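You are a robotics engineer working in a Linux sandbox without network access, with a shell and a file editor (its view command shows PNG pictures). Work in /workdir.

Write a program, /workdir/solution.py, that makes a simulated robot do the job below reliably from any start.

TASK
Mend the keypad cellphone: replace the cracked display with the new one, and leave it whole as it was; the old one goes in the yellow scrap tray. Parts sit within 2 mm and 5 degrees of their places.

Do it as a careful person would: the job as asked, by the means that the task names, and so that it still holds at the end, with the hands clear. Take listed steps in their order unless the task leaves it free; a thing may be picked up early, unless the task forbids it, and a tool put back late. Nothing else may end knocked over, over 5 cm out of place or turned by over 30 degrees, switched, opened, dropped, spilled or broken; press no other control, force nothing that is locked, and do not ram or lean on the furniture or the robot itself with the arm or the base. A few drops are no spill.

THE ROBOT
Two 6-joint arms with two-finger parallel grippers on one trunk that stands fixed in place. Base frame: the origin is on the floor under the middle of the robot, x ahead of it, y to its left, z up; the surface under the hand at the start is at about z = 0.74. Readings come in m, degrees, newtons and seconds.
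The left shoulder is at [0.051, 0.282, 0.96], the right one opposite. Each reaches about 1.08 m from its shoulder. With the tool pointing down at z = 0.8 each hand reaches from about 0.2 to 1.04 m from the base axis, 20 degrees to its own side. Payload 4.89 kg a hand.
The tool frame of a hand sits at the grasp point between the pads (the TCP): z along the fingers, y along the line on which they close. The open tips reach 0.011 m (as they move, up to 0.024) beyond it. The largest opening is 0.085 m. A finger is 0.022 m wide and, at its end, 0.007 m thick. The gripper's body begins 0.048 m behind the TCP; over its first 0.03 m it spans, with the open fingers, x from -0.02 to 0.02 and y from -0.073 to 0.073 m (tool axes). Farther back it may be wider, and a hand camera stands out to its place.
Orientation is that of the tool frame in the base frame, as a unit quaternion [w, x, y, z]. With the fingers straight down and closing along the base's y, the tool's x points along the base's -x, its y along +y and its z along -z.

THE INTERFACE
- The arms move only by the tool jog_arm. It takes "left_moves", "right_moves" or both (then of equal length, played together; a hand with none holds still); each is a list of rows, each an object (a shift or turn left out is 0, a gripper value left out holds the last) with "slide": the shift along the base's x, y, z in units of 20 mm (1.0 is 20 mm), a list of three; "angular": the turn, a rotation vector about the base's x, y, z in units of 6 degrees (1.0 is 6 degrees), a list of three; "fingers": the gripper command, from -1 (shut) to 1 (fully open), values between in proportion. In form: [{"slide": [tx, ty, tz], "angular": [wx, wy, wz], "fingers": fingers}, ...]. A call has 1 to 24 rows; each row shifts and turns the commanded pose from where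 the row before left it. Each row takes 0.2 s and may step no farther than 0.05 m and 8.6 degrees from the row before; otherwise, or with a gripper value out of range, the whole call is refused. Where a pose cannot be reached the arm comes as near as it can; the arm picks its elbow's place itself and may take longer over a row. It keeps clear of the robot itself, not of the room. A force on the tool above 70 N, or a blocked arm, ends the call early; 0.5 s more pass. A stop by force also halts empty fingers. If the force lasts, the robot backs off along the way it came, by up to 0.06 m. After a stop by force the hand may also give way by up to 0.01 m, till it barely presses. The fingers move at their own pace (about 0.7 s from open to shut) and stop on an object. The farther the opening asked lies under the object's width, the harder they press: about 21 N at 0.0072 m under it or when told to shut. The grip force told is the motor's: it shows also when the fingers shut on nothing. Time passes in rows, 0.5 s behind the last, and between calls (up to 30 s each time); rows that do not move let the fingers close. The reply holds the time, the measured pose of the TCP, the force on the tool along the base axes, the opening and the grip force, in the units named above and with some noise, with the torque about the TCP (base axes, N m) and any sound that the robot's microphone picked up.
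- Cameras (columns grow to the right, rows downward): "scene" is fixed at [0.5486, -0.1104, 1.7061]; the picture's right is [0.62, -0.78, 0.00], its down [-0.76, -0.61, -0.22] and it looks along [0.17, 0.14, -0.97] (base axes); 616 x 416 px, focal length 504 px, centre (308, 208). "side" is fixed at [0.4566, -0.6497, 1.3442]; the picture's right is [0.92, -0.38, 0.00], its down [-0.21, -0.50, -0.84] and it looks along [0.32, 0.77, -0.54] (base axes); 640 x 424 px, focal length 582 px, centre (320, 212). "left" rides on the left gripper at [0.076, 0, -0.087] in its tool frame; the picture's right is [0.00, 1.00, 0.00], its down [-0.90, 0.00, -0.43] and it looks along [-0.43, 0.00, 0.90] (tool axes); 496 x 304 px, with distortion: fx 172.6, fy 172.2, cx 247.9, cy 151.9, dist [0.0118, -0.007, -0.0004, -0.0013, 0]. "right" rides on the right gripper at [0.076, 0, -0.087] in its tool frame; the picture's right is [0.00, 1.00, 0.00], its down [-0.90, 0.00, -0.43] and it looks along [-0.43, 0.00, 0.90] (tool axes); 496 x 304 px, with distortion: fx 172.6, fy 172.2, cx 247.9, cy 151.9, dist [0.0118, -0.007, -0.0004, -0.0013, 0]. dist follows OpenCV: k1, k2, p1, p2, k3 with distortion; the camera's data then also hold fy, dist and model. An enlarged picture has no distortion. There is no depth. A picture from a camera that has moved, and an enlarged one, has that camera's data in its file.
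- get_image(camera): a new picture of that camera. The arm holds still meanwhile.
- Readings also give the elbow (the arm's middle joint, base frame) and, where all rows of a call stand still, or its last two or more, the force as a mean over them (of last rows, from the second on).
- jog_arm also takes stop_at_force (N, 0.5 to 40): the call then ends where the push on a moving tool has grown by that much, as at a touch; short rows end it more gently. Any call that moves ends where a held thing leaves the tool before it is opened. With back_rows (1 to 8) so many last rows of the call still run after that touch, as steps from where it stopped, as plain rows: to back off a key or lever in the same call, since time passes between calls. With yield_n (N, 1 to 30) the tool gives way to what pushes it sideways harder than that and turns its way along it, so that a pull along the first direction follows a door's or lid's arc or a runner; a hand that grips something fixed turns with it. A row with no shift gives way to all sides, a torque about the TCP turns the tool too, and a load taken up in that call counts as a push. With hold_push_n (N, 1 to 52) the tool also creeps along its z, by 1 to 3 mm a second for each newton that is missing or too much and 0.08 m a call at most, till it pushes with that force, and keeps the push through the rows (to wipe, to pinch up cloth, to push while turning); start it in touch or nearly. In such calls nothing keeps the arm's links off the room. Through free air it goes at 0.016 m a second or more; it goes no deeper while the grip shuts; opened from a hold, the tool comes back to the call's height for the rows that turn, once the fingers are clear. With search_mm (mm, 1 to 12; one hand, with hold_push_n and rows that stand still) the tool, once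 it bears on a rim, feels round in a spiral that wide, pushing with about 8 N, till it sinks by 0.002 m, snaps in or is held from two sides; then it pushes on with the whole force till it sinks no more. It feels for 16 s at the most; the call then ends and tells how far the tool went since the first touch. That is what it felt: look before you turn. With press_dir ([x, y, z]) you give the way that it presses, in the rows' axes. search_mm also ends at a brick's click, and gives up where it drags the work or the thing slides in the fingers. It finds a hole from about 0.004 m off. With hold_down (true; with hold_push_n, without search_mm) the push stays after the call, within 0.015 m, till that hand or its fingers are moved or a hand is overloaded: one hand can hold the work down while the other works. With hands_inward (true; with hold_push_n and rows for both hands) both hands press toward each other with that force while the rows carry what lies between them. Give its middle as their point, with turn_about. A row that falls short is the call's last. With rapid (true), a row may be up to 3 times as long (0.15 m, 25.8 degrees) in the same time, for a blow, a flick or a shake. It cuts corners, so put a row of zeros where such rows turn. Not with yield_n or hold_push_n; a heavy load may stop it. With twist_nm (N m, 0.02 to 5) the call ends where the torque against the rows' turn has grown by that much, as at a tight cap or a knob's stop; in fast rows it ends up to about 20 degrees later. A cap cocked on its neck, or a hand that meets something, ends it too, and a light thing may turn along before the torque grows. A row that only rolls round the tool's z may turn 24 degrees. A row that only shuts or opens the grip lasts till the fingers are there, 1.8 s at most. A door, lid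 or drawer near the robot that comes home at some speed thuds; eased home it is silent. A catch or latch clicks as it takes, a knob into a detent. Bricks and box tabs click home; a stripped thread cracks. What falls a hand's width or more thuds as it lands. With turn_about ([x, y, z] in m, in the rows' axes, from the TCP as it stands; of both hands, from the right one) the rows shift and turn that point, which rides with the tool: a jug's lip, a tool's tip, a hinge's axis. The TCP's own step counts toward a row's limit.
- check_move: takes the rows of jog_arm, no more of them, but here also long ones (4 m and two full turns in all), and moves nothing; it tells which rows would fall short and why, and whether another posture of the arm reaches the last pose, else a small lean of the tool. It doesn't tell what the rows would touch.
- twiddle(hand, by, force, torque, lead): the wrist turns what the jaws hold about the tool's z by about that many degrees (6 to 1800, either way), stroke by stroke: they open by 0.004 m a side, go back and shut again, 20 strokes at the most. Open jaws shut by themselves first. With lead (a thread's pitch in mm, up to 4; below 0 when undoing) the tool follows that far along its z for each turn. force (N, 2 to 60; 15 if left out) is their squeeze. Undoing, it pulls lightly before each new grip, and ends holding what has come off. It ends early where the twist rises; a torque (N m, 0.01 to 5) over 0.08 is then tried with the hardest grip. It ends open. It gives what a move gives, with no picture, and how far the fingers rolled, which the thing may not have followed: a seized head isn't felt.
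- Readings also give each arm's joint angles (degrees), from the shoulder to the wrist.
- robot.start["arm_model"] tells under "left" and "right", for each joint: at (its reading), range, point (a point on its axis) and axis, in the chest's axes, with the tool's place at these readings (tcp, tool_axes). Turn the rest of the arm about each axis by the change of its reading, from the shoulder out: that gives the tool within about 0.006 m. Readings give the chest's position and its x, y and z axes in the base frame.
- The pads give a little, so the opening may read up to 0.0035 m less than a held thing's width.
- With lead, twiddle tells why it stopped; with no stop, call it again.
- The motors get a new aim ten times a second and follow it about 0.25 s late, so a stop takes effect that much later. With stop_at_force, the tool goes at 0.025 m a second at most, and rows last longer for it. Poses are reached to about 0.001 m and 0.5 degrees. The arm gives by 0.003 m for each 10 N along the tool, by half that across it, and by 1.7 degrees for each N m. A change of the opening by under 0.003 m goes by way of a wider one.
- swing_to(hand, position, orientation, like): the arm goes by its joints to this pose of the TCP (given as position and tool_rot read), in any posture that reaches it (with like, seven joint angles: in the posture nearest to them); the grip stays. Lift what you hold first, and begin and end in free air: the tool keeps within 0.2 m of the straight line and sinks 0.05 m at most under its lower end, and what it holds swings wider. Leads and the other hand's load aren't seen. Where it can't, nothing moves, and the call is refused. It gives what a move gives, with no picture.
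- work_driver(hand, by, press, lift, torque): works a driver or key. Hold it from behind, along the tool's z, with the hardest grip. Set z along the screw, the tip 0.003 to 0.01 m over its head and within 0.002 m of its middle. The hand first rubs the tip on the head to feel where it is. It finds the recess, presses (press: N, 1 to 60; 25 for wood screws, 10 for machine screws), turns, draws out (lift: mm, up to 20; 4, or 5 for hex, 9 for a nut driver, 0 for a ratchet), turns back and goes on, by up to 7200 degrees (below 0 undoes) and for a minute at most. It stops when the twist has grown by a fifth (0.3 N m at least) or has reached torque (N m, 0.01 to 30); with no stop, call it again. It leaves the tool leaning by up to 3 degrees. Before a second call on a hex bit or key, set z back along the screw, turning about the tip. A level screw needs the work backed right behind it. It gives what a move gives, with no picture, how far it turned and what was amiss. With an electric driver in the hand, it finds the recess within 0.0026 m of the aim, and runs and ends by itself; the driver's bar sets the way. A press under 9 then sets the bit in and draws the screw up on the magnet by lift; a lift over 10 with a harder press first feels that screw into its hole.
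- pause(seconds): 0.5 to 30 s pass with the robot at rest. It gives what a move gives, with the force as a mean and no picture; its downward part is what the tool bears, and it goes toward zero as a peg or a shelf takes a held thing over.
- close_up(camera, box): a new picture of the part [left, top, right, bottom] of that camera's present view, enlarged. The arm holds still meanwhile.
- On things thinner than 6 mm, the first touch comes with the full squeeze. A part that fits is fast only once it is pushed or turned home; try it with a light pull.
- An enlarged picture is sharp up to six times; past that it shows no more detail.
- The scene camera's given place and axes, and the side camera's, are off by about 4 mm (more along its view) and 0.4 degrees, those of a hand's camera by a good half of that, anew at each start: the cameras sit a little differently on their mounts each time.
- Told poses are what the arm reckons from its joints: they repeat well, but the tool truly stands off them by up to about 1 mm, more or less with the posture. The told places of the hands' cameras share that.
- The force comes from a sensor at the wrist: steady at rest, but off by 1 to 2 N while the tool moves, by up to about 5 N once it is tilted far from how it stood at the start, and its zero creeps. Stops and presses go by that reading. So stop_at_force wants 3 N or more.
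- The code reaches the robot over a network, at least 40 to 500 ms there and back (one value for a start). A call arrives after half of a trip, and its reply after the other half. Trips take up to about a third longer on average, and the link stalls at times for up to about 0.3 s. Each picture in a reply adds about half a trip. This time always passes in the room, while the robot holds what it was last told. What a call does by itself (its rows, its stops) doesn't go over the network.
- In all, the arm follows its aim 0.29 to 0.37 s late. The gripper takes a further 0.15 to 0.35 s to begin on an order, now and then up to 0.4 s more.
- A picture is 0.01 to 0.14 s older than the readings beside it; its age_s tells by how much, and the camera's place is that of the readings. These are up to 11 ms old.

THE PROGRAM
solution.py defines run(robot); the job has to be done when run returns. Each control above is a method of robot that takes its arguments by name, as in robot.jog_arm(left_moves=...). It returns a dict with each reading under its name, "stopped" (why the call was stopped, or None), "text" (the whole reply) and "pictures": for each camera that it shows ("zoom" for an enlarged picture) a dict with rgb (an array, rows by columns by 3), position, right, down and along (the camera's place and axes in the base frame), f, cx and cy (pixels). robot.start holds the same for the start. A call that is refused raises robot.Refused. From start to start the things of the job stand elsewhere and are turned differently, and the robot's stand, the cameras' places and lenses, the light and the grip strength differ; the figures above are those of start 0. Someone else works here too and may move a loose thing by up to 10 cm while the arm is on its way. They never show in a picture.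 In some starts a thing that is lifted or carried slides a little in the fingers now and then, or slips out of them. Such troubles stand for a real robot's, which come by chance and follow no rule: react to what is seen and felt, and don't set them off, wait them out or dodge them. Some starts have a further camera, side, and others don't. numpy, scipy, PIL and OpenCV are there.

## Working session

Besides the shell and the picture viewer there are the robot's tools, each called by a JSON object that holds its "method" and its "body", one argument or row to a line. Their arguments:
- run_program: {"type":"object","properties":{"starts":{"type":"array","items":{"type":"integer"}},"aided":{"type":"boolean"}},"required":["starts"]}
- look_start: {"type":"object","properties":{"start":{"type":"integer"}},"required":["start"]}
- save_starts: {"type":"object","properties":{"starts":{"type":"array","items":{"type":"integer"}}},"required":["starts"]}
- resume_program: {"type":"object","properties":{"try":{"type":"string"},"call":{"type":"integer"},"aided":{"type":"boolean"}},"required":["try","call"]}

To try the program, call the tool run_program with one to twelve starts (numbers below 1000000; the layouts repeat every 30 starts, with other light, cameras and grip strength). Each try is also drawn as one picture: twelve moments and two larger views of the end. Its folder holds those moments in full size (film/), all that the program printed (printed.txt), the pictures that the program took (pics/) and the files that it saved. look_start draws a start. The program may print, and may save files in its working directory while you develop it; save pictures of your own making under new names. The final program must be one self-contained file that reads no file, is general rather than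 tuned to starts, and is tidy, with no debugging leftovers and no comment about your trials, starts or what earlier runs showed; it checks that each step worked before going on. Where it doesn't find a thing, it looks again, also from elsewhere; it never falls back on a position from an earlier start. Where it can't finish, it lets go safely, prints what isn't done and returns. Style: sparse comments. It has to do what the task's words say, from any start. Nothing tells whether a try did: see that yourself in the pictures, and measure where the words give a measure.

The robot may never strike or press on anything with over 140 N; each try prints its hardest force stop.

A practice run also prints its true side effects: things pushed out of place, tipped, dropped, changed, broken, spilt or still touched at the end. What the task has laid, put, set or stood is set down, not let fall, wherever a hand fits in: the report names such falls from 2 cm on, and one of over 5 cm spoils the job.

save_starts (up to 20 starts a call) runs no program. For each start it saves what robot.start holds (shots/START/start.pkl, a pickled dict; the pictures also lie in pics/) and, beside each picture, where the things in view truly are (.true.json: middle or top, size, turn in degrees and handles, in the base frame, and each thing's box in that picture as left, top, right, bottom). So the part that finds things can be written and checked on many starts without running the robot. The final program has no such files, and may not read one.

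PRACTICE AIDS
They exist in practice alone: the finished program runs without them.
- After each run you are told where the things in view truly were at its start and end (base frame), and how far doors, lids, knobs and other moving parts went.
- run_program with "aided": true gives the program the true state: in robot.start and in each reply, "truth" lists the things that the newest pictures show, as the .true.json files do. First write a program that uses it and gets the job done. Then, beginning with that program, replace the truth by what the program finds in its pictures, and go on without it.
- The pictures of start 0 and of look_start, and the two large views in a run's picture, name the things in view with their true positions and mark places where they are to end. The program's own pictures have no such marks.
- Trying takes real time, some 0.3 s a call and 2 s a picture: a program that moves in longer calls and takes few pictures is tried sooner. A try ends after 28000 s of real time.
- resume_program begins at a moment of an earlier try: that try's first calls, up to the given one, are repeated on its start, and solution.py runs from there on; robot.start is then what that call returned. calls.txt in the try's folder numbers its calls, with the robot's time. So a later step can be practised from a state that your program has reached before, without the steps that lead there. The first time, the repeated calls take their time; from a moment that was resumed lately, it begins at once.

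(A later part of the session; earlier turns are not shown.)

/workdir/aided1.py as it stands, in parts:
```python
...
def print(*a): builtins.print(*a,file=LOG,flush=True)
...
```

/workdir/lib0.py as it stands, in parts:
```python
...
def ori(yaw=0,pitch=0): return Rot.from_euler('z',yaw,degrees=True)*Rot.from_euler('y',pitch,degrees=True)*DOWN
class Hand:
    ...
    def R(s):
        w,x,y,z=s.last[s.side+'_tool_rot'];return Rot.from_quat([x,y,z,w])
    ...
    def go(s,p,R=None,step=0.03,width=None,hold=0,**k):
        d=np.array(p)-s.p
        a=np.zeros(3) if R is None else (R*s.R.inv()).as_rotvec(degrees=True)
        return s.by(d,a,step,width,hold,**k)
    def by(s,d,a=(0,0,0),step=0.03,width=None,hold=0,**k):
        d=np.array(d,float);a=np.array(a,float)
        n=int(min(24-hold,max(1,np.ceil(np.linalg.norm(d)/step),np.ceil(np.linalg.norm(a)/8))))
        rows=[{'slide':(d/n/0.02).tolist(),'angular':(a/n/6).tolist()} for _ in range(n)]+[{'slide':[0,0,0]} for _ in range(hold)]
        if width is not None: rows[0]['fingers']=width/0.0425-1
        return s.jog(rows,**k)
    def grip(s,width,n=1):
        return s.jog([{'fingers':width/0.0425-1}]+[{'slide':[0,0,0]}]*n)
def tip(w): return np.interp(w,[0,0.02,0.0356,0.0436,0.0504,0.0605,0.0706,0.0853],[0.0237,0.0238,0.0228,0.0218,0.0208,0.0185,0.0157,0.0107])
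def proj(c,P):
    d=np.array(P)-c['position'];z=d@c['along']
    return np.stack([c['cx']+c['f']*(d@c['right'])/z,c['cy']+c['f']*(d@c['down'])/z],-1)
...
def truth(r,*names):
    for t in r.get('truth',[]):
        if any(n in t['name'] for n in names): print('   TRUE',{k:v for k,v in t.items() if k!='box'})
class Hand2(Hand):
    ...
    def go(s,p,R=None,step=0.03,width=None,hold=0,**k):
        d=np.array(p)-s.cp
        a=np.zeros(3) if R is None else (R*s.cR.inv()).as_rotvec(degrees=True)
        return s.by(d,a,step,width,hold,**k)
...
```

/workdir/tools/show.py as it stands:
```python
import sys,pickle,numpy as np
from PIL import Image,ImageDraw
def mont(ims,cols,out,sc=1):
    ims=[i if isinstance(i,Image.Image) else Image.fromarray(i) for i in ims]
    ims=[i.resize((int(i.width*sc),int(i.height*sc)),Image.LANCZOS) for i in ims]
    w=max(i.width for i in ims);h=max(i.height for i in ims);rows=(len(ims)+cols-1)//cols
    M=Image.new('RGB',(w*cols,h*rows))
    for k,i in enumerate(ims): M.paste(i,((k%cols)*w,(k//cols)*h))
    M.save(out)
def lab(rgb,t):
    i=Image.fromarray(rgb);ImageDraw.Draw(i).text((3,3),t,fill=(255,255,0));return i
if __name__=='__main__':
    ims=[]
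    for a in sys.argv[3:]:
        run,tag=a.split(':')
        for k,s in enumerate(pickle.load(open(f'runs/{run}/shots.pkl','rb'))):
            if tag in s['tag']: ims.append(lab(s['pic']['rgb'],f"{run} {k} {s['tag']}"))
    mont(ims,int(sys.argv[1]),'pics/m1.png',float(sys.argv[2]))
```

```bash
cd /workdir && python3 - <<'E'
import pickle,numpy as np
np.set_printoptions(precision=1,suppress=True,linewidth=500)
D={k:np.array(v) for k,v in pickle.load(open('runs/013_start1/D.pkl','rb')).items()}
s=D['sweep']
for i in range(len(s)):
    if i==0 or np.abs(s[i,3:6]-s[i-1,3:6]).max()>0.15: print(s[i,0].round(1),s[i,3:6],s[i,6:])
print(D['near'][:20,3:6].T);print(D['far'][:20,:3].T)
n=D['near'][20:]
for a in range(3):
    o=np.argsort(n[:,a]);print(n[o,a]);print(n[o,3+a])
print((D['far'][:,3:6]-D['far'][:,:3]).std(0).round(2).tolist(),(D['far'][:,3:6]-D['far'][:,:3]).mean(0))
print((D['mm'][:,3:6]-D['mm'][:,:3]).T);print((D['diag'][:,3:6]-D['diag'][:,:3]).T)
E
```

```text
0.1 [-0.5 -0.2  0.1] [ 21.1  42.8   0.   74.5 117.3  90.   21.1]
0.6 [ 0.5 -0.2  0.1] [ 21.   42.9   0.   74.3 117.2  90.   21.1]
1.6 [1.6 0.  0.1] [ 21.   43.    0.   74.2 117.2  90.   21.1]
2.6 [ 2.4  0.3 -0.2] [ 21.   43.1   0.   74.  117.1  90.   21. ]
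3.6 [3.3 0.3 0. ] [ 20.9  43.2   0.   73.8 117.   90.   21. ]
3.3 [2.5 0.1 0.3] [ 21.   43.1   0.   74.  117.1  90.   21. ]
2.3 [ 1.4 -0.1  0. ] [ 21.   43.    0.   74.2 117.2  90.   21.1]
1.3 [ 0.4 -0.2  0.2] [ 21.1  42.9   0.   74.4 117.3  90.   21.1]
0.3 [-0.7 -0.4  0.3] [ 21.1  42.8   0.   74.5 117.3  90.   21.1]
[[-0.9 -0.6 -0.4 -0.4 -0.5 -0.4 -0.7 -0.1 -0.2 -0.4 -0.3 -0.5 -0.5 -0.6 -0.4 -0.4 -0.2 -0.4 -0.9 -0.8]
 [ 0.1 -0.1 -0.4  0.1  0.1 -0.2 -0.3  0.  -0.4 -0.5 -0.5  0.4  0.  -0.3 -0.4 -0.1 -0.3 -0.4  0.  -0.2]
 [ 0.1  0.2 -0.4  0.7  0.6  0.5 -0.1  0.1  0.1  0.3  0.2 -0.3 -0.4  0.1 -0.1 -0.2  0.   0.5  0.1  0.4]]
[[ 2.2  1.7  5.7 -3.2  1.8  3.  -0.2  1.5 -6.7 -2.6 -1.5 -4.8 -1.   7.2 -1.4  6.8 -5.6  4.8 -7.4  4.1]
 [-3.7  3.7 -7.5 -1.2 -1.9 -1.8  6.2 -2.6  5.3 -5.6 -4.8  7.1  7.3 -0.6  3.8  7.5  7.6  6.8  3.7  0.2]
 [-7.3  0.7  3.7 -7.5  8.  -5.8  6.9 -1.7  4.6 -0.8 -6.5 -2.2  0.   4.1  3.4 -7.8  6.2 -3.7  1.8  6.9]]
[-1.  -0.9 -0.9 -0.9 -0.9 -0.8 -0.7 -0.7 -0.6 -0.4 -0.4 -0.4 -0.3 -0.2 -0.2 -0.1  0.   0.   0.1  0.1  0.1  0.2  0.2  0.3  0.3  0.3  0.3  0.4  0.4  0.4  0.5  0.5  0.6  0.6  0.7  0.8  0.9  0.9  0.9  1. ]
[-1.4 -1.7 -1.4 -1.4 -1.6 -1.8 -0.9 -1.4 -1.3 -0.8 -0.8 -0.8 -0.3 -1.1 -0.6 -0.3 -0.7 -0.6 -0.7 -0.7  0.   0.   0.2 -0.1 -0.2 -0.1 -0.4  0.5  0.2 -0.4 -0.4  0.1  0.5 -0.2  0.5 -0.3  0.5  0.5  0.4  0. ]
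[-1.  -1.  -0.8 -0.7 -0.7 -0.6 -0.5 -0.5 -0.5 -0.5 -0.4 -0.4 -0.3 -0.3 -0.2 -0.2 -0.2 -0.2  0.   0.   0.   0.   0.   0.   0.1  0.2  0.2  0.3  0.4  0.4  0.5  0.6  0.6  0.6  0.6  0.7  0.8  0.8  0.8  0.9]
[-1.2 -0.9 -1.  -0.7 -0.7 -0.5 -0.9 -0.3 -1.3 -0.6 -0.4 -0.6  0.  -0.7  0.2 -0.5 -0.4 -0.6 -0.4 -0.1 -0.6  0.2 -0.2 -0.6  0.3  0.   0.2  0.5  0.6  0.6  0.4  0.2  0.4  0.1  0.8  0.2  0.4  0.7  0.8  1.2]
[-1.  -0.8 -0.8 -0.7 -0.7 -0.7 -0.7 -0.6 -0.6 -0.5 -0.5 -0.5 -0.4 -0.3 -0.3 -0.2 -0.2 -0.1 -0.1  0.1  0.1  0.1  0.2  0.3  0.4  0.4  0.4  0.5  0.5  0.5  0.5  0.5  0.6  0.6  0.7  0.7  0.7  0.8  1.   1. ]
[-1.  -0.7 -0.3 -0.3 -0.3 -0.7 -0.6 -0.3 -0.6 -0.7 -0.5  0.3 -0.5 -0.1  0.3 -0.5  0.1 -0.3  0.   0.   0.3  0.4 -0.2  0.6  0.6  0.2  0.6  0.9  1.1  0.6  0.6  1.1  0.5  0.7  0.3  0.6  1.   0.8  1.5  1.1]
[0.3, 0.25, 0.3] [-0.6 -0.2  0. ]
[[-0.2 -0.3 -0.4 -0.3 -0.3 -0.2 -0.3 -0.3 -0.2 -0.2 -0.5 -0.1]
 [-0.5 -0.3 -0.3  0.   0.2  0.5 -0.7 -0.4 -0.4 -0.4  0.  -0.2]
 [ 0.5  0.5  0.4  0.2  0.3  0.3  0.2  0.4  0.4  0.4  0.1  0.3]]
[[-0.4 -0.5 -0.3 -0.7 -0.7 -0.6 -0.8 -0.3 -0.4 -0.4 -0.5 -0.9]
 [ 0.   0.   0.   0.  -0.1  0.  -0.2 -0.1 -0.2  0.  -0.1 -0.1]
 [ 0.3  0.2  0.3  0.2  0.3  0.1  0.2  0.1  0.2  0.3  0.1  0.1]]
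```

```bash
cd /workdir && cat lib0.py > solution.py; cat >> solution.py <<'E'
import builtins
LOG=open('log.txt','w')
def print(*a): builtins.print(*a,file=LOG,flush=True)
def run(robot):
    h=Hand2(robot,'left');shots=[]
    c=np.array([t for t in robot.start['truth'] if t['name']=='phone fascia'][0]['centre']);c[2]=0
    def shot(tag,P,half):
        cam=dict(position=h.p+h.R.apply([0.076,0,-0.087]),right=h.R.apply([0,1,0]),down=h.R.apply([-.902,0,-.431]),along=h.R.apply([-.431,0,.902]),f=172.6,cx=248,cy=152)
        u,v=proj(cam,P);r=half*172.6/np.linalg.norm(P-cam['position'])
        r=robot.close_up(camera='left',box=[int(u-r*1.63),int(v-r),int(u+r*1.63),int(v+r)])
        shots.append(dict(tag=tag,pic=r['pictures']['zoom'],p=h.p,R=h.R.as_matrix(),w=h.w,truth={t['name']:t for t in r['truth']}))
        pickle.dump(shots,open('shots.pkl','wb'))
    def tour(tag,P,half):
        P=c+P
        h.z(0.82)
        for yaw,dx,z in ((0,0,0.82),(0,0.076,0.82),(0,0.03,0.90),(90,0.076,0.82),(90,0,0.82),(-80,0.02,0.82)):
            d=Rot.from_euler('z',yaw,degrees=True).apply([dx,0,0])
            h.go([P[0]+d[0],P[1]+d[1],z],ori(yaw),hold=2,width=0.085);shot(tag,P,half*(0.7 if yaw else 1))
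        h.go([P[0],P[1],0.82],ori())
    def pick(x,y,zf,w):
        h.go(c+[x,y,0.82],ori(),width=w+0.005)
        h.z(zf+tip(w)+0.007,step=0.01,hold=2)
        h.by([0,0,-0.012],step=0.001,stop_at_force=3)
        h.grip(w-0.01)
        h.z(0.82,step=0.005)
        shot('held %.3f'%w,h.p-[0,0,0.02],0.06 if w==0.05 else 0.03);truth({'truth':list(shots[-1]['truth'].values())},'display','fascia')
    def put(x,y,ztip,w):
        h.go(c+[x,y,0.82],ori())
        h.z(ztip+tip(w)+0.008,step=0.01,hold=2)
        h.by([0,0,-0.012],step=0.001,stop_at_force=3)
        h.grip(w+0.008)
        h.z(0.82,step=0.01)
    h.go(c+[0,0,0.85],ori())
    tour('closed',[0,0,0.78],0.068)
    h.go(c+[0,0,0.82],ori(),width=0.058);h.z(0.7964,step=0.005);h.grip(0.04);h.z(0.82,step=0.002)
    put(0,-0.105,0.7485,0.05)
    tour('fascia',[0,-0.105,0.755],0.068)
    tour('bracket on',[0.026,0,0.777],0.04)
    pick(0.026,0,0.774,0.043);put(0.055,0.2,0.746,0.043)
    tour('bracket',[0.055,0.2,0.75],0.036)
    tour('cracked on',[0.026,0,0.777],0.04)
    pick(0.026,0,0.774,0.035);put(0,-0.203,0.75,0.035)
    tour('pocket',[0.026,0,0.777],0.04)
    tour('keypad',[-0.028,0,0.777],0.04)
    tour('new',[-0.035,0.12,0.758],0.032)
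    h.go(c+[-0.035,0.12,0.82],ori(),width=0.040);h.z(0.7535+tip(0.035),step=0.005,hold=2);h.grip(0.025);h.z(0.82,step=0.005)
    shot('held new',h.p-[0,0,0.02],0.03);truth({'truth':list(shots[-1]['truth'].values())},'new')
E
sed -i "s/^    h.go(c+\[0,0,0.85\],ori())/    Hand2(robot,'right').go([0.45,-0.55,1.05]);h.go(c+[0,0,0.85],ori())/" solution.py
```

```text
(no output)
```

{"method": "run_program", "body": {
  "starts": [21,26],
  "aided": true
}}

```text
start 21: the program crashed; ended at 11 s after 7 calls; force stops 0; side effects: none; picture: runs/014_start21/film.png
truly, at the start (base frame, m): keypad middle [0.627, 0.025, 0.778], turned -90.0 degrees; new display middle [0.62, 0.145, 0.756], turned -90.0 degrees; display bracket middle [0.681, 0.025, 0.777], turned -90.0 degrees; phone fascia middle [0.655, 0.025, 0.777], turned -90.0 degrees; cracked display middle [0.681, 0.025, 0.776], turned -90.0 degrees; scrap top [0.655, -0.178, 0.75], turned -90.0 degrees; yellow screen cloth middle [0.634, 0.471, 0.76], its own corners [[0.672, 0.464, 0.741], [0.622, 0.553, 0.741], [0.592, 0.41, 0.745], [0.642, 0.353, 0.742]], 22% lying open; yellow scrap tray middle [0.655, -0.178, 0.757], turned -90.0 degrees; orange dusting cloth middle [0.879, 0.464, 0.757], its own corners [[0.851, 0.391, 0.752], [0.806, 0.455, 0.741], [0.843, 0.589, 0.744], [0.998, 0.478, 0.741]], 37% lying open; pink polishing cloth middle [0.64, -0.394, 0.758], its own corners [[0.643, -0.475, 0.741], [0.579, -0.381, 0.741], [0.608, -0.283, 0.752], [0.685, -0.447, 0.741]], 38% lying open; clamped keypad phone middle [0.663, 0.025, 0.761], turned -90.0 degrees; grey repair mat middle [0.665, 0.025, 0.747], turned -90.0 degrees
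truly, at the end (base frame, m): keypad middle [0.627, 0.025, 0.778], turned -90.0 degrees; new display middle [0.62, 0.145, 0.756], turned -90.0 degrees; display bracket middle [0.681, 0.025, 0.777], turned -90.0 degrees; phone fascia middle [0.655, 0.025, 0.777], turned -90.0 degrees; cracked display middle [0.681, 0.025, 0.776], turned -90.0 degrees; scrap top [0.655, -0.178, 0.75], turned -90.0 degrees; clamped keypad phone middle [0.663, 0.025, 0.761], turned -90.0 degrees; grey repair mat middle [0.665, 0.025, 0.747], turned -90.0 degrees; display change leaflet middle [0.942, -0.025, 0.873], turned -94.0 degrees; yellow scrap tray middle [0.655, -0.178, 0.757], turned -90.0 degrees; pink polishing cloth middle [0.64, -0.394, 0.758], its own corners [[0.643, -0.475, 0.741], [0.579, -0.381, 0.741], [0.608, -0.283, 0.752], [0.685, -0.447, 0.741]], 38% lying open
Traceback (most recent call last):
  File "solution.py", line 103, in run
    tour('closed',[0,0,0.78],0.068)
    ~~~~^^^^^^^^^^^^^^^^^^^^^^^^^^^
  File "solution.py", line 87, in tour
    h.go([P[0]+d[0],P[1]+d[1],z],ori(yaw),hold=2,width=0.085);shot(tag,P,half*(0.7 if yaw else 1))
                                                              ~~~~^^^^^^^^^^^^^^^^^^^^^^^^^^^^^^^^
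  File "solution.py", line 79, in shot
    r=robot.close_up(camera='left',box=[int(u-r*1.63),int(v-r),int(u+r*1.63),int(v+r)])
Refused: -23 is not a number from 0 to 304

start 26: the program crashed; ended at 12 s after 7 calls; force stops 0; side effects: none; picture: runs/014_start26/film.png
truly, at the start (base frame, m): keypad middle [0.627, 0.075, 0.778], turned -90.0 degrees; new display middle [0.62, 0.195, 0.756], turned -90.0 degrees; display bracket middle [0.681, 0.075, 0.777], turned -90.0 degrees; phone fascia middle [0.655, 0.075, 0.777], turned -90.0 degrees; cracked display middle [0.681, 0.075, 0.776], turned -90.0 degrees; scrap top [0.655, -0.128, 0.75], turned -90.0 degrees; yellow scrap tray middle [0.655, -0.128, 0.757], turned -90.0 degrees; pink polishing cloth middle [0.64, -0.344, 0.758], its own corners [[0.643, -0.425, 0.741], [0.579, -0.331, 0.741], [0.608, -0.233, 0.752], [0.685, -0.397, 0.741]], 38% lying open; clamped keypad phone middle [0.663, 0.075, 0.761], turned -90.0 degrees; grey repair mat middle [0.665, 0.075, 0.747], turned -90.0 degrees; yellow screen cloth middle [0.634, 0.521, 0.76], its own corners [[0.672, 0.514, 0.741], [0.622, 0.603, 0.741], [0.592, 0.46, 0.745], [0.642, 0.403, 0.742]], 22% lying open; display change leaflet middle [0.931, 0.121, 0.873], turned -95.0 degrees; purple lens cloth middle [0.843, -0.41, 0.754], its own corners [[0.869, -0.376, 0.741], [0.83, -0.296, 0.741], [0.705, -0.4, 0.757], [0.823, -0.461, 0.741]], 44% lying open
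truly, at the end (base frame, m): keypad middle [0.627, 0.075, 0.778], turned -90.0 degrees; new display middle [0.62, 0.195, 0.756], turned -90.0 degrees; display bracket middle [0.681, 0.075, 0.777], turned -90.0 degrees; phone fascia middle [0.655, 0.075, 0.777], turned -90.0 degrees; cracked display middle [0.681, 0.075, 0.776], turned -90.0 degrees; scrap top [0.655, -0.128, 0.75], turned -90.0 degrees; clamped keypad phone middle [0.663, 0.075, 0.761], turned -90.0 degrees; grey repair mat middle [0.665, 0.075, 0.747], turned -90.0 degrees; display change leaflet middle [0.931, 0.121, 0.873], turned -95.0 degrees; yellow scrap tray middle [0.655, -0.128, 0.757], turned -90.0 degrees; pink polishing cloth middle [0.64, -0.344, 0.758], its own corners [[0.643, -0.425, 0.741], [0.579, -0.331, 0.741], [0.608, -0.233, 0.752], [0.685, -0.397, 0.741]], 38% lying open
Traceback (most recent call last):
  File "solution.py", line 103, in run
    tour('closed',[0,0,0.78],0.068)
    ~~~~^^^^^^^^^^^^^^^^^^^^^^^^^^^
  File "solution.py", line 87, in tour
    h.go([P[0]+d[0],P[1]+d[1],z],ori(yaw),hold=2,width=0.085);shot(tag,P,half*(0.7 if yaw else 1))
                                                              ~~~~^^^^^^^^^^^^^^^^^^^^^^^^^^^^^^^^
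  File "solution.py", line 79, in shot
    r=robot.close_up(camera='left',box=[int(u-r*1.63),int(v-r),int(u+r*1.63),int(v+r)])
Refused: -23 is not a number from 0 to 304
```

```bash
cd /workdir && grep -E "stopped|TRUE.*(0\.79|0\.8)[0-9]*\]\}" runs/014_start2[16]/log.txt -h| grep -v leaflet | sed "s/tq \[[^]]*\]//; s/  */ /g; s/(left hand.*//; s/'size.*'yaw'//"; python3 - <<'E'
import sys,pickle;sys.path.insert(0,'tools')
from show import *
S=pickle.load(open('runs/014_start21/shots.pkl','rb'))
tags={}
for s in S: tags.setdefault(s['tag'],[]).append(s)
mont([lab(v[3]['pic']['rgb'],k) for k,v in tags.items() if len(v)>3],2,'pics/m1.png',1.6)
E
```

```text
Traceback (most recent call last):
  File "<stdin>", line 6, in <module>
  File "/workdir/tools/show.py", line 6, in mont
    w=max(i.width for i in ims);h=max(i.height for i in ims);rows=(len(ims)+cols-1)//cols
ValueError: max() iterable argument is empty
```

View /workdir/pics/m1.png

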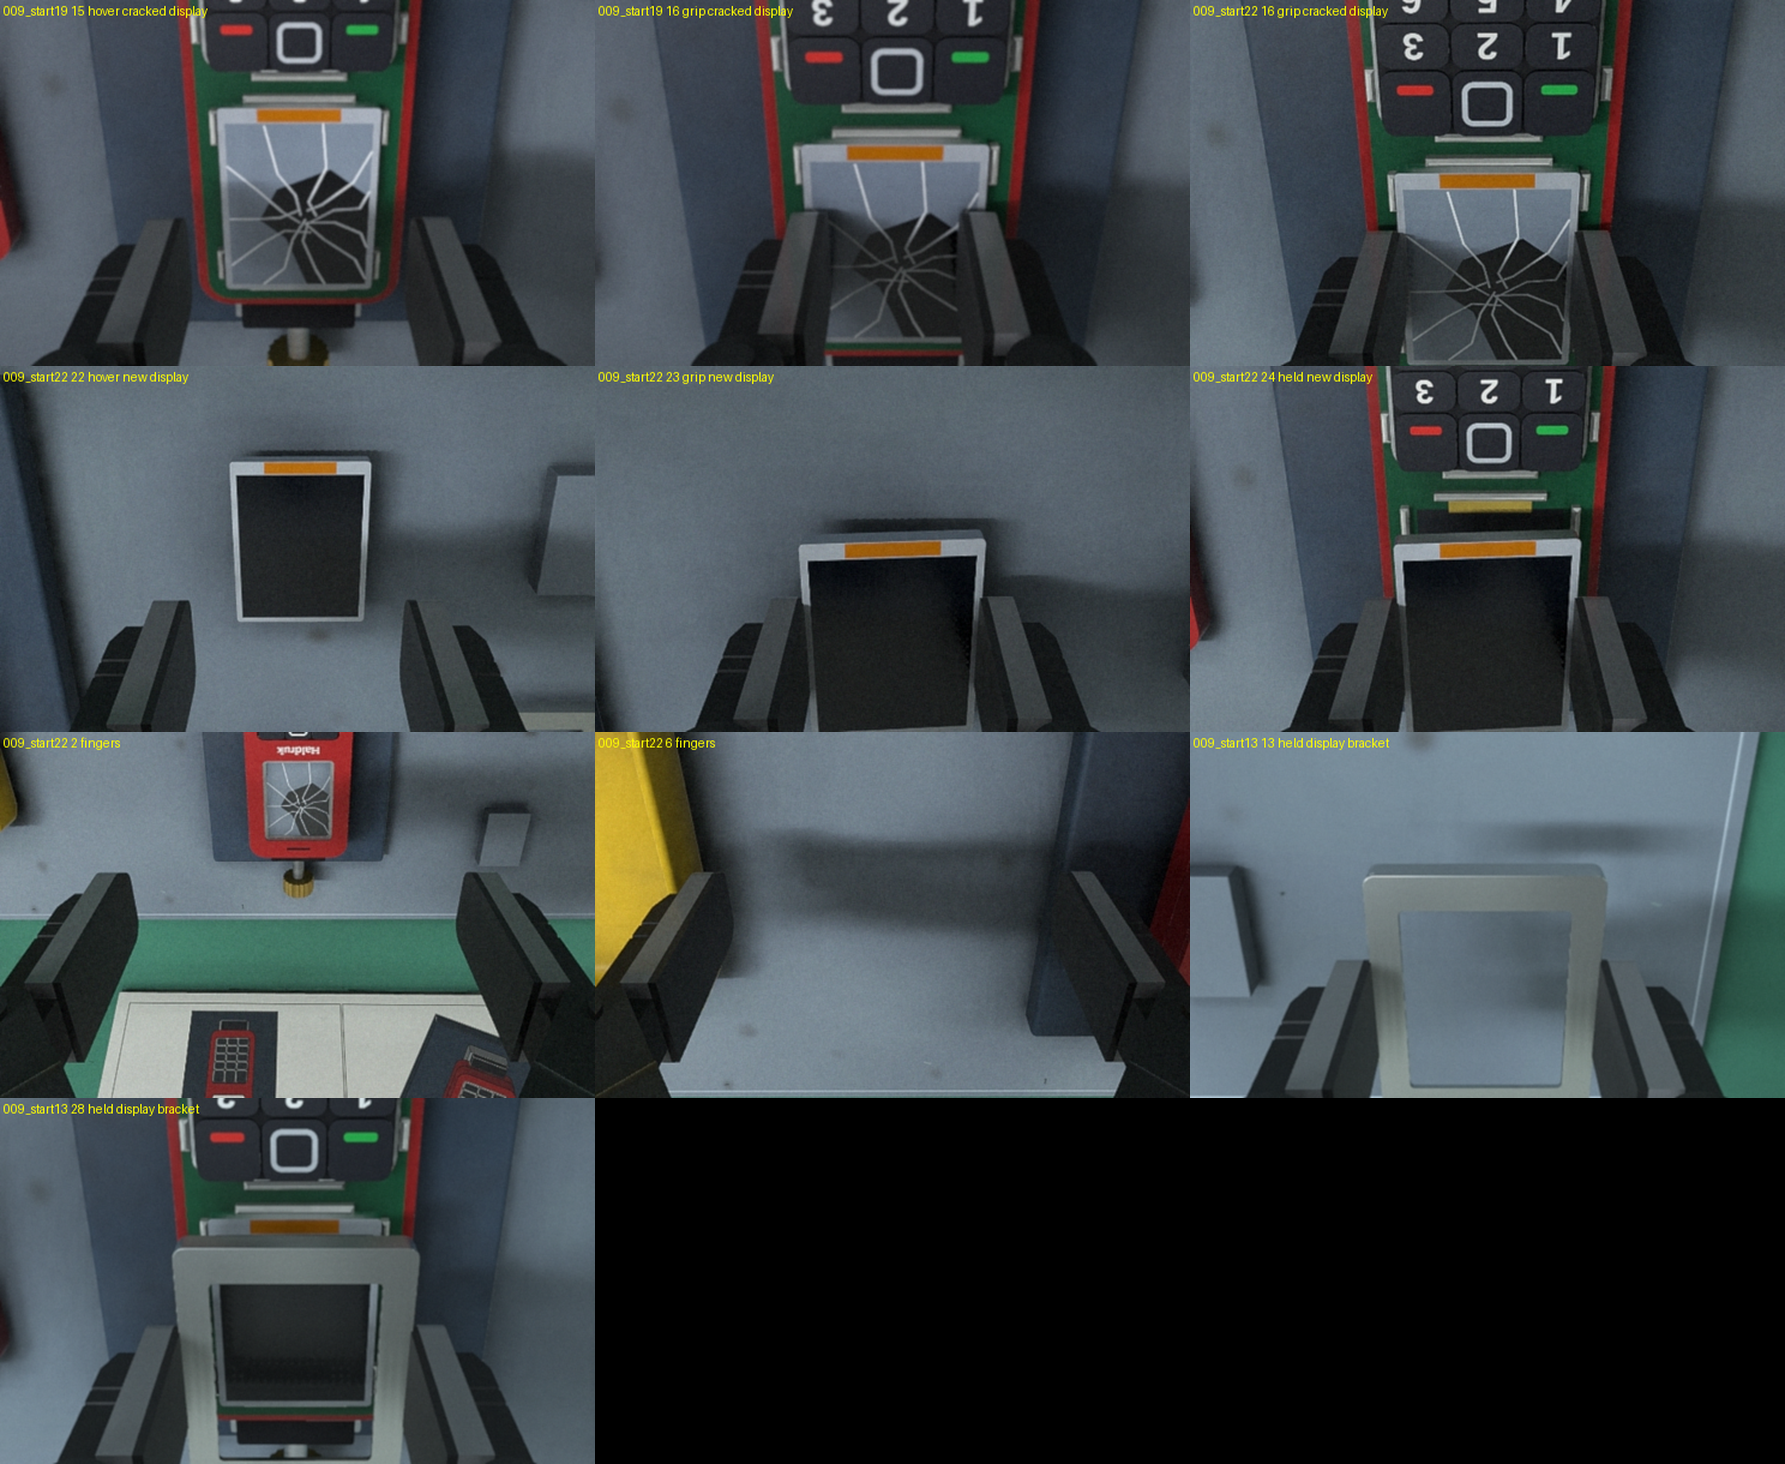

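```bash
cd /workdir && sed -i "s/^        r=robot.close_up(camera='left',box=\[int(u-r\*1.63)/        v=max(v,r);r=robot.close_up(camera='left',box=[int(u-r*1.63)/" solution.py && grep -n "v=max" solution.py
```

```text
79:        v=max(v,r);r=robot.close_up(camera='left',box=[int(u-r*1.63),int(v-r),int(u+r*1.63),int(v+r)])
```

{"method": "run_program", "body": {
  "starts": [21,26],
  "aided": true
}}

```text
start 21: the program ran to its end; ended at 230 s after 150 calls; force stops 0; side effects: kp display is still touched; picture: runs/015_start21/film.png
truly, at the start (base frame, m): keypad middle [0.627, 0.025, 0.778], turned -90.0 degrees; new display middle [0.62, 0.145, 0.756], turned -90.0 degrees; display bracket middle [0.681, 0.025, 0.777], turned -90.0 degrees; phone fascia middle [0.655, 0.025, 0.777], turned -90.0 degrees; cracked display middle [0.681, 0.025, 0.776], turned -90.0 degrees; scrap top [0.655, -0.178, 0.75], turned -90.0 degrees; yellow screen cloth middle [0.634, 0.471, 0.76], its own corners [[0.672, 0.464, 0.741], [0.622, 0.553, 0.741], [0.592, 0.41, 0.745], [0.642, 0.353, 0.742]], 22% lying open; yellow scrap tray middle [0.655, -0.178, 0.757], turned -90.0 degrees; orange dusting cloth middle [0.879, 0.464, 0.757], its own corners [[0.851, 0.391, 0.752], [0.806, 0.455, 0.741], [0.843, 0.589, 0.744], [0.998, 0.478, 0.741]], 37% lying open; pink polishing cloth middle [0.64, -0.394, 0.758], its own corners [[0.643, -0.475, 0.741], [0.579, -0.381, 0.741], [0.608, -0.283, 0.752], [0.685, -0.447, 0.741]], 38% lying open; clamped keypad phone middle [0.663, 0.025, 0.761], turned -90.0 degrees; grey repair mat middle [0.665, 0.025, 0.747], turned -90.0 degrees
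truly, at the end (base frame, m): keypad middle [0.627, 0.025, 0.778], turned -90.0 degrees; new display middle [0.62, 0.144, 0.801], turned -90.0 degrees; display bracket middle [0.709, 0.225, 0.749], turned -90.0 degrees; phone fascia middle [0.655, -0.08, 0.75], turned -90.0 degrees; cracked display middle [0.681, 0.025, 0.776], turned -90.0 degrees; scrap top [0.655, -0.178, 0.75], turned -90.0 degrees; clamped keypad phone middle [0.663, 0.025, 0.761], turned -90.0 degrees; grey repair mat middle [0.665, 0.025, 0.747], turned -90.0 degrees; yellow scrap tray middle [0.655, -0.178, 0.757], turned -90.0 degrees; yellow screen cloth middle [0.634, 0.471, 0.76], its own corners [[0.672, 0.464, 0.741], [0.622, 0.553, 0.741], [0.592, 0.41, 0.745], [0.642, 0.353, 0.742]], 22% lying open; display change leaflet middle [0.942, -0.025, 0.873], turned -94.0 degrees; pink polishing cloth middle [0.64, -0.394, 0.758], its own corners [[0.643, -0.475, 0.741], [0.579, -0.381, 0.741], [0.608, -0.283, 0.752], [0.685, -0.447, 0.741]], 38% lying open; orange dusting cloth middle [0.879, 0.464, 0.757], its own corners [[0.851, 0.391, 0.752], [0.806, 0.455, 0.741], [0.843, 0.589, 0.744], [0.998, 0.478, 0.741]], 37% lying open

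start 26: the program ran to its end; ended at 289 s after 150 calls; force stops 0; side effects: kp display is still touched; picture: runs/015_start26/film.png
truly, at the start (base frame, m): keypad middle [0.627, 0.075, 0.778], turned -90.0 degrees; new display middle [0.62, 0.195, 0.756], turned -90.0 degrees; display bracket middle [0.681, 0.075, 0.777], turned -90.0 degrees; phone fascia middle [0.655, 0.075, 0.777], turned -90.0 degrees; cracked display middle [0.681, 0.075, 0.776], turned -90.0 degrees; scrap top [0.655, -0.128, 0.75], turned -90.0 degrees; yellow scrap tray middle [0.655, -0.128, 0.757], turned -90.0 degrees; pink polishing cloth middle [0.64, -0.344, 0.758], its own corners [[0.643, -0.425, 0.741], [0.579, -0.331, 0.741], [0.608, -0.233, 0.752], [0.685, -0.397, 0.741]], 38% lying open; clamped keypad phone middle [0.663, 0.075, 0.761], turned -90.0 degrees; grey repair mat middle [0.665, 0.075, 0.747], turned -90.0 degrees; yellow screen cloth middle [0.634, 0.521, 0.76], its own corners [[0.672, 0.514, 0.741], [0.622, 0.603, 0.741], [0.592, 0.46, 0.745], [0.642, 0.403, 0.742]], 22% lying open; display change leaflet middle [0.931, 0.121, 0.873], turned -95.0 degrees; purple lens cloth middle [0.843, -0.41, 0.754], its own corners [[0.869, -0.376, 0.741], [0.83, -0.296, 0.741], [0.705, -0.4, 0.757], [0.823, -0.461, 0.741]], 44% lying open
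truly, at the end (base frame, m): keypad middle [0.627, 0.075, 0.778], turned -90.0 degrees; new display middle [0.62, 0.195, 0.801], turned -91.0 degrees; display bracket middle [0.71, 0.275, 0.749], turned -90.0 degrees; phone fascia middle [0.655, -0.029, 0.75], turned -90.0 degrees; cracked display middle [0.681, 0.075, 0.776], turned -90.0 degrees; scrap top [0.655, -0.128, 0.75], turned -90.0 degrees; clamped keypad phone middle [0.663, 0.075, 0.761], turned -90.0 degrees; grey repair mat middle [0.665, 0.075, 0.747], turned -90.0 degrees; display change leaflet middle [0.931, 0.121, 0.873], turned -95.0 degrees; yellow screen cloth middle [0.634, 0.521, 0.76], its own corners [[0.672, 0.514, 0.741], [0.622, 0.603, 0.741], [0.592, 0.46, 0.745], [0.642, 0.403, 0.742]], 22% lying open; yellow scrap tray middle [0.655, -0.128, 0.757], turned -90.0 degrees; pink polishing cloth middle [0.64, -0.344, 0.758], its own corners [[0.643, -0.425, 0.741], [0.579, -0.331, 0.741], [0.608, -0.233, 0.752], [0.685, -0.397, 0.741]], 38% lying open; orange dusting cloth middle [0.879, 0.514, 0.757], its own corners [[0.851, 0.441, 0.752], [0.806, 0.505, 0.741], [0.843, 0.639, 0.744], [0.998, 0.528, 0.741]], 37% lying open
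```

```bash
cd /workdir && grep -E "stopped|TRUE.*(0\.79|0\.8)[0-9]*\]\}" runs/015_start2[16]/log.txt -h| grep -v leaflet | sed "s/tq \[[^]]*\]//; s/  */ /g; s/(left hand.*//; s/'size.*'yaw'//"; python3 - <<'E'
import sys,pickle;sys.path.insert(0,'tools')
from show import *
S=pickle.load(open('runs/015_start21/shots.pkl','rb'))
tags={}
for s in S: tags.setdefault(s['tag'],[]).append(s)
mont([lab(v[3]['pic']['rgb'],k) for k,v in tags.items() if len(v)>3],2,'pics/m1.png',1.5)
E
```

```text
 t 40.0 p [ 0.6565 -0.0798 0.77 ] e [1.5 0.2 0. ] r [-0.11 -0.23 -0.11] f [-0.6 -0.3 0.5] w 0.05 37.5 stopped in row 11 
 t 88.6 p [0.6856 0.0249 0.7937] e [ 4.6 -0.1 0. ] r [ 0.11 -0.11 -0.11] f [0.3 0. 0.5] w 0.0483 1.4 stopped in row 11 
 TRUE {'name': 'display bracket', 'centre': [0.681, 0.025, 0.801], : -90.0, 'tilt': 0, 'foot_top_z': [0.798, 0.804]}
 t 99.1 p [0.7141 0.2249 0.7683] e [ 4.1 -0.1 0. ] r [ 0.23 -0.11 0. ] f [ 0.4 -0.3 0.6] w 0.0429 38.2 stopped in row 11 
 t 148.2 p [0.6881 0.0245 0.7965] e [ 7.1 -0.5 0. ] r [ 0. -0.23 -0.34] f [-0.1 0.2 0.4] w 0.04 0.1 stopped in row 9 
 t 158.2 p [ 0.662 -0.1787 0.774 ] e [ 7. -0.7 0. ] r [ 0. -0.23 -0.34] f [0.3 0. 0.9] w 0.0251 0.0 stopped in row 10 
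 TRUE {'name': 'new display', 'centre': [0.62, 0.144, 0.801], : -90.0, 'tilt': 0, 'foot_top_z': [0.799, 0.803]}
 t 48.3 p [ 0.6561 -0.0296 0.7692] e [1.1 0.4 0. ] r [-0.11 0. -0.23] f [-0.1 0. 1. ] w 0.05 37.4 stopped in row 12 
 t 110.7 p [0.6852 0.0747 0.7938] e [ 4.2 -0.3 0. ] r [ 0. 0. -0.23] f [-0.3 -0.2 0.5] w 0.0485 0.7 stopped in row 11 
 TRUE {'name': 'display bracket', 'centre': [0.681, 0.075, 0.801], : -90.0, 'tilt': 0, 'foot_top_z': [0.798, 0.804]}
 t 123.2 p [0.7144 0.2753 0.7682] e [4.4 0.3 0. ] r [ 0. 0. -0.23] f [ 0. -0.4 0.8] w 0.0429 35.6 stopped in row 11 
 t 185.8 p [0.6879 0.0744 0.7968] e [ 6.9 -0.6 0. ] r [ 0. 0. -0.23] f [-0.5 -0.7 0.6] w 0.04 0.4 stopped in row 10 
 t 189.4 p [0.6876 0.0747 0.8048] e [ 6.6 -0.3 0. ] r [-0.11 0.11 -0.11] f [-0.7 -0.5 -0.5] w 0.0285 0.2 stopped in row 4 
 t 197.4 p [ 0.6614 -0.1289 0.774 ] e [ 6.4 -0.9 0. ] r [-0.11 0.11 -0.11] f [-0.3 -0.5 0.3] w 0.0252 0.5 stopped in row 10 
 TRUE {'name': 'new display', 'centre': [0.62, 0.195, 0.801], : -91.0, 'tilt': 2, 'foot_top_z': [0.798, 0.803]}
```

View /workdir/pics/m1.png

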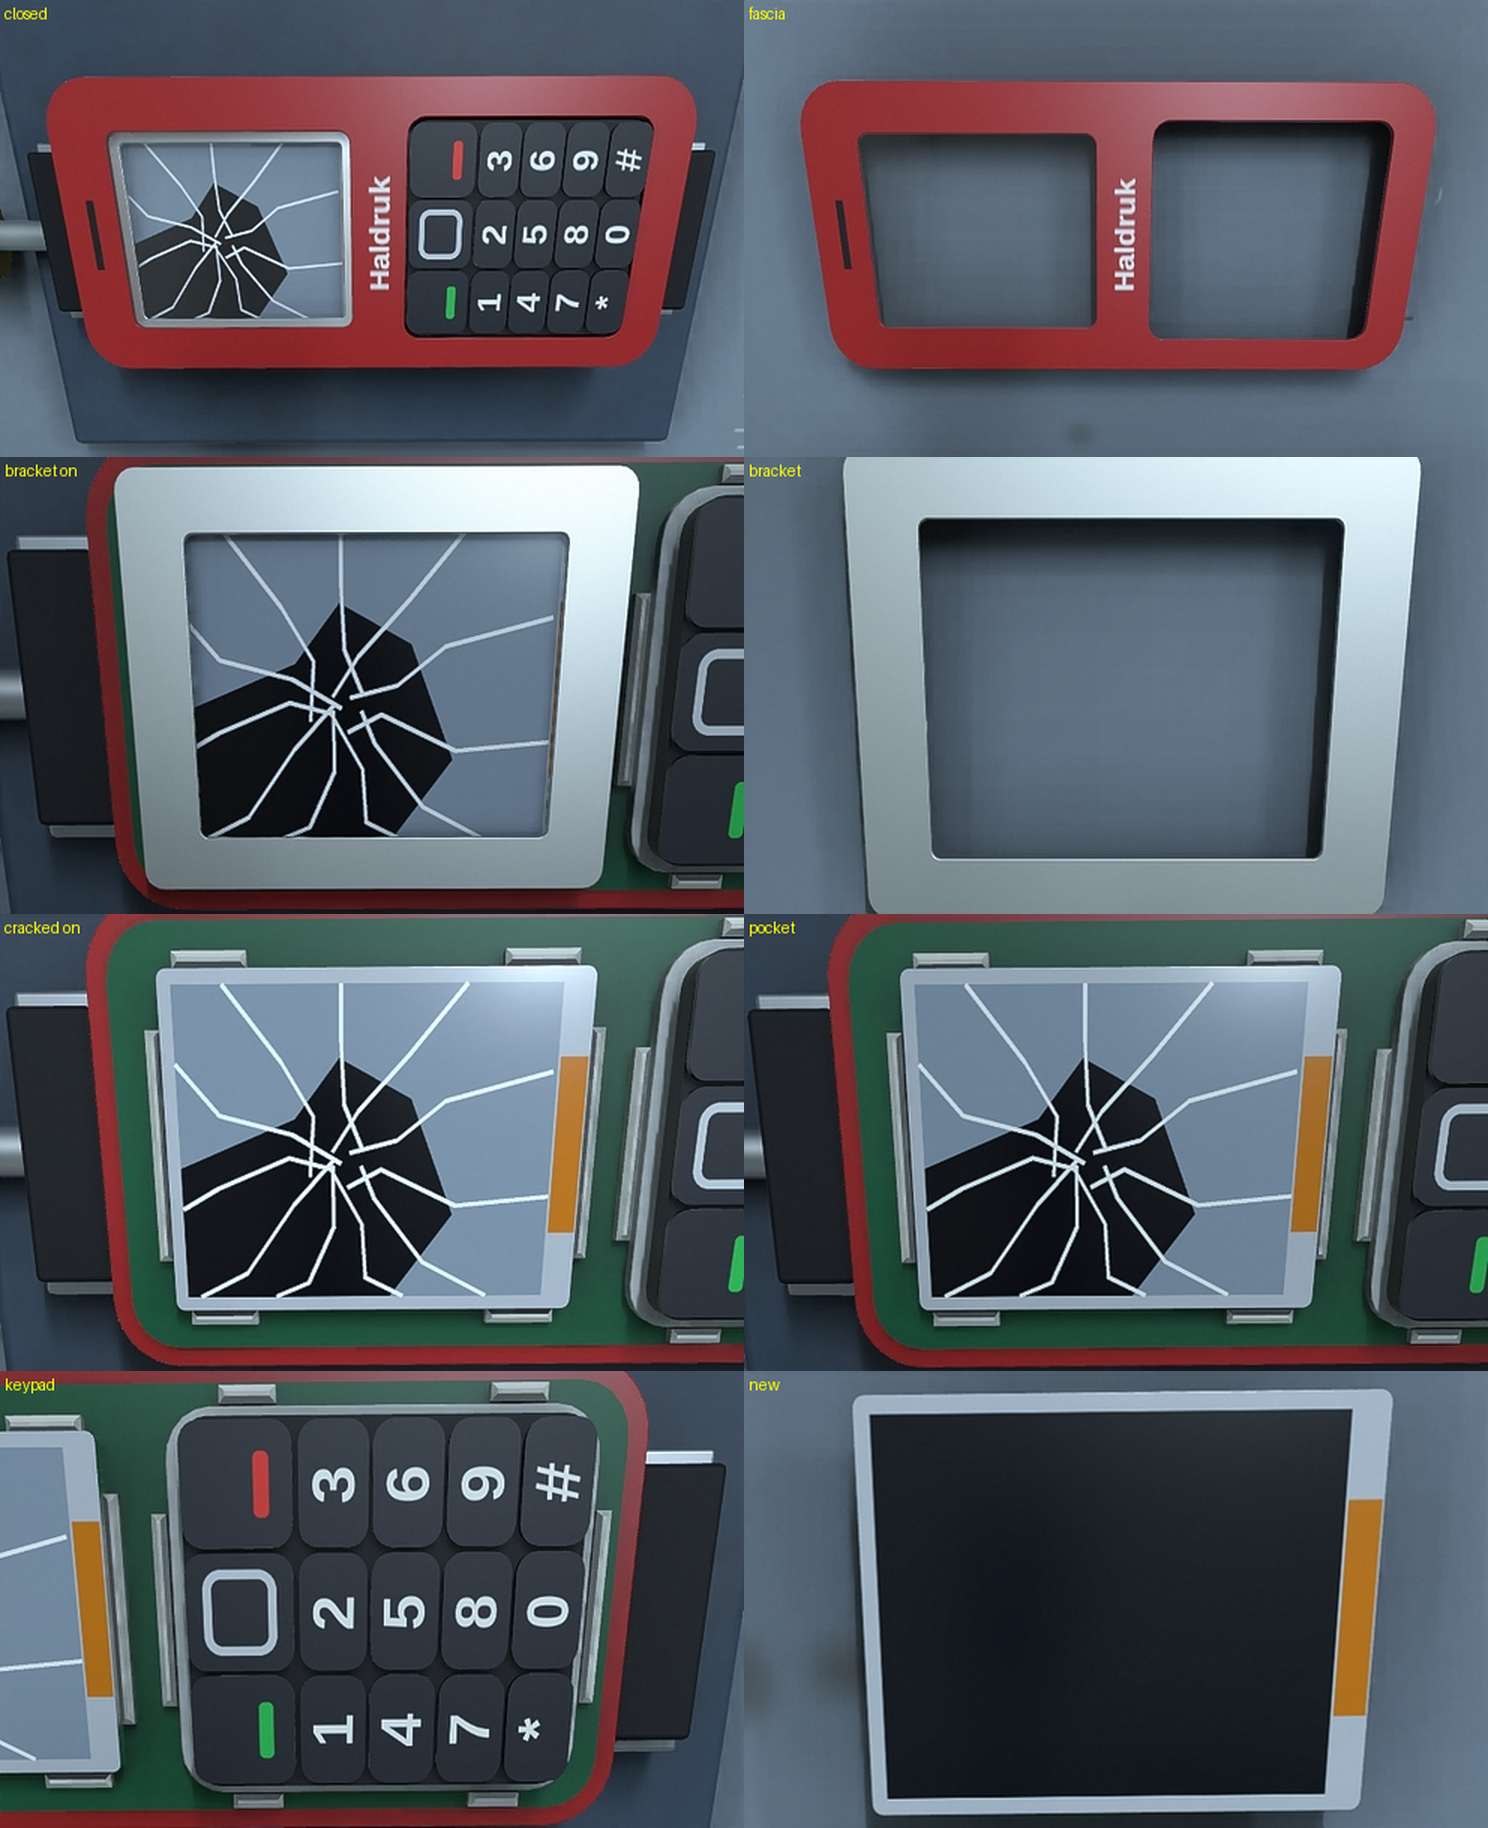

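```bash
cd /workdir && mkdir -p src && cat > tools/rect.py <<'E'
import sys,pickle,numpy as np,cv2
sys.path.insert(0,'tools')
from show import *
def top(pic,c,z,hx,hy,res):
    xs=np.arange(-hx,hx,res);ys=np.arange(-hy,hy,res)
    X,Y=np.meshgrid(xs,ys);P=np.stack([c[0]+X/1000,c[1]-Y/1000,np.full_like(X,z)],-1)-pic['position']
    d=P@pic['along'];u=pic['cx']+pic['f']*(P@pic['right'])/d-.5;v=pic['cy']+pic['f']*(P@pic['down'])/d-.5
    im=cv2.remap(pic['rgb'],u.astype('f'),v.astype('f'),cv2.INTER_CUBIC)
    for x in range(-int(hx)//5*5,int(hx),5):
        k=int((x+hx)/res);cv2.putText(im,str(x),(k-8,12),0,.35,(255,255,0))
        for y in range(-int(hy)//5*5,int(hy),5):
            j=int((y+hy)/res);cv2.drawMarker(im,(k,j),(255,255,0),0,5)
            cv2.putText(im,str(-y),(0,j+4),0,.35,(255,255,0))
    return im
S=pickle.load(open('runs/015_start21/shots.pkl','rb'))
T={}
for s in S: T.setdefault(s['tag'],[]).append(s)
c=[0.655,0.025]
a=top(T['closed'][3]['pic'],c,0.7815,65,30,0.1)
b=np.maximum(top(T['keypad'][3]['pic'],c,0.774,65,30,0.1),top(T['cracked on'][3]['pic'],c,0.774,65,30,0.1))
mont([a,b],1,'pics/m1.png')
print([ (s['pic']['f'],s['pic']['cx'],s['pic']['cy']) for s in S[:4]])
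for s in S[:6]:
    p=s['pic'];print((s['R'].T@(p['position']-s['p'])).round(4),(s['R'].T@p['along']).round(4))
E
python3 tools/rect.py
```

```text
[(331.2, 247.9, 124.5), (285.9, 248.2, 251.9), (474.9, 247.2, 263.5), (408.9, 247.0, 347.3)]
[ 0.0757  0.0015 -0.0861] [-4.298e-01  6.000e-04  9.029e-01]
[ 0.0756  0.0011 -0.0864] [-4.296e-01  8.000e-04  9.030e-01]
[ 0.0755  0.0013 -0.0863] [-4.299e-01  4.000e-04  9.029e-01]
[ 0.074  -0.0002 -0.0862] [-0.4303  0.0013  0.9028]
[ 0.0742 -0.0003 -0.0865] [-0.4304  0.0011  0.9027]
[ 0.0771  0.0006 -0.0863] [-0.43   -0.0014  0.9029]
```

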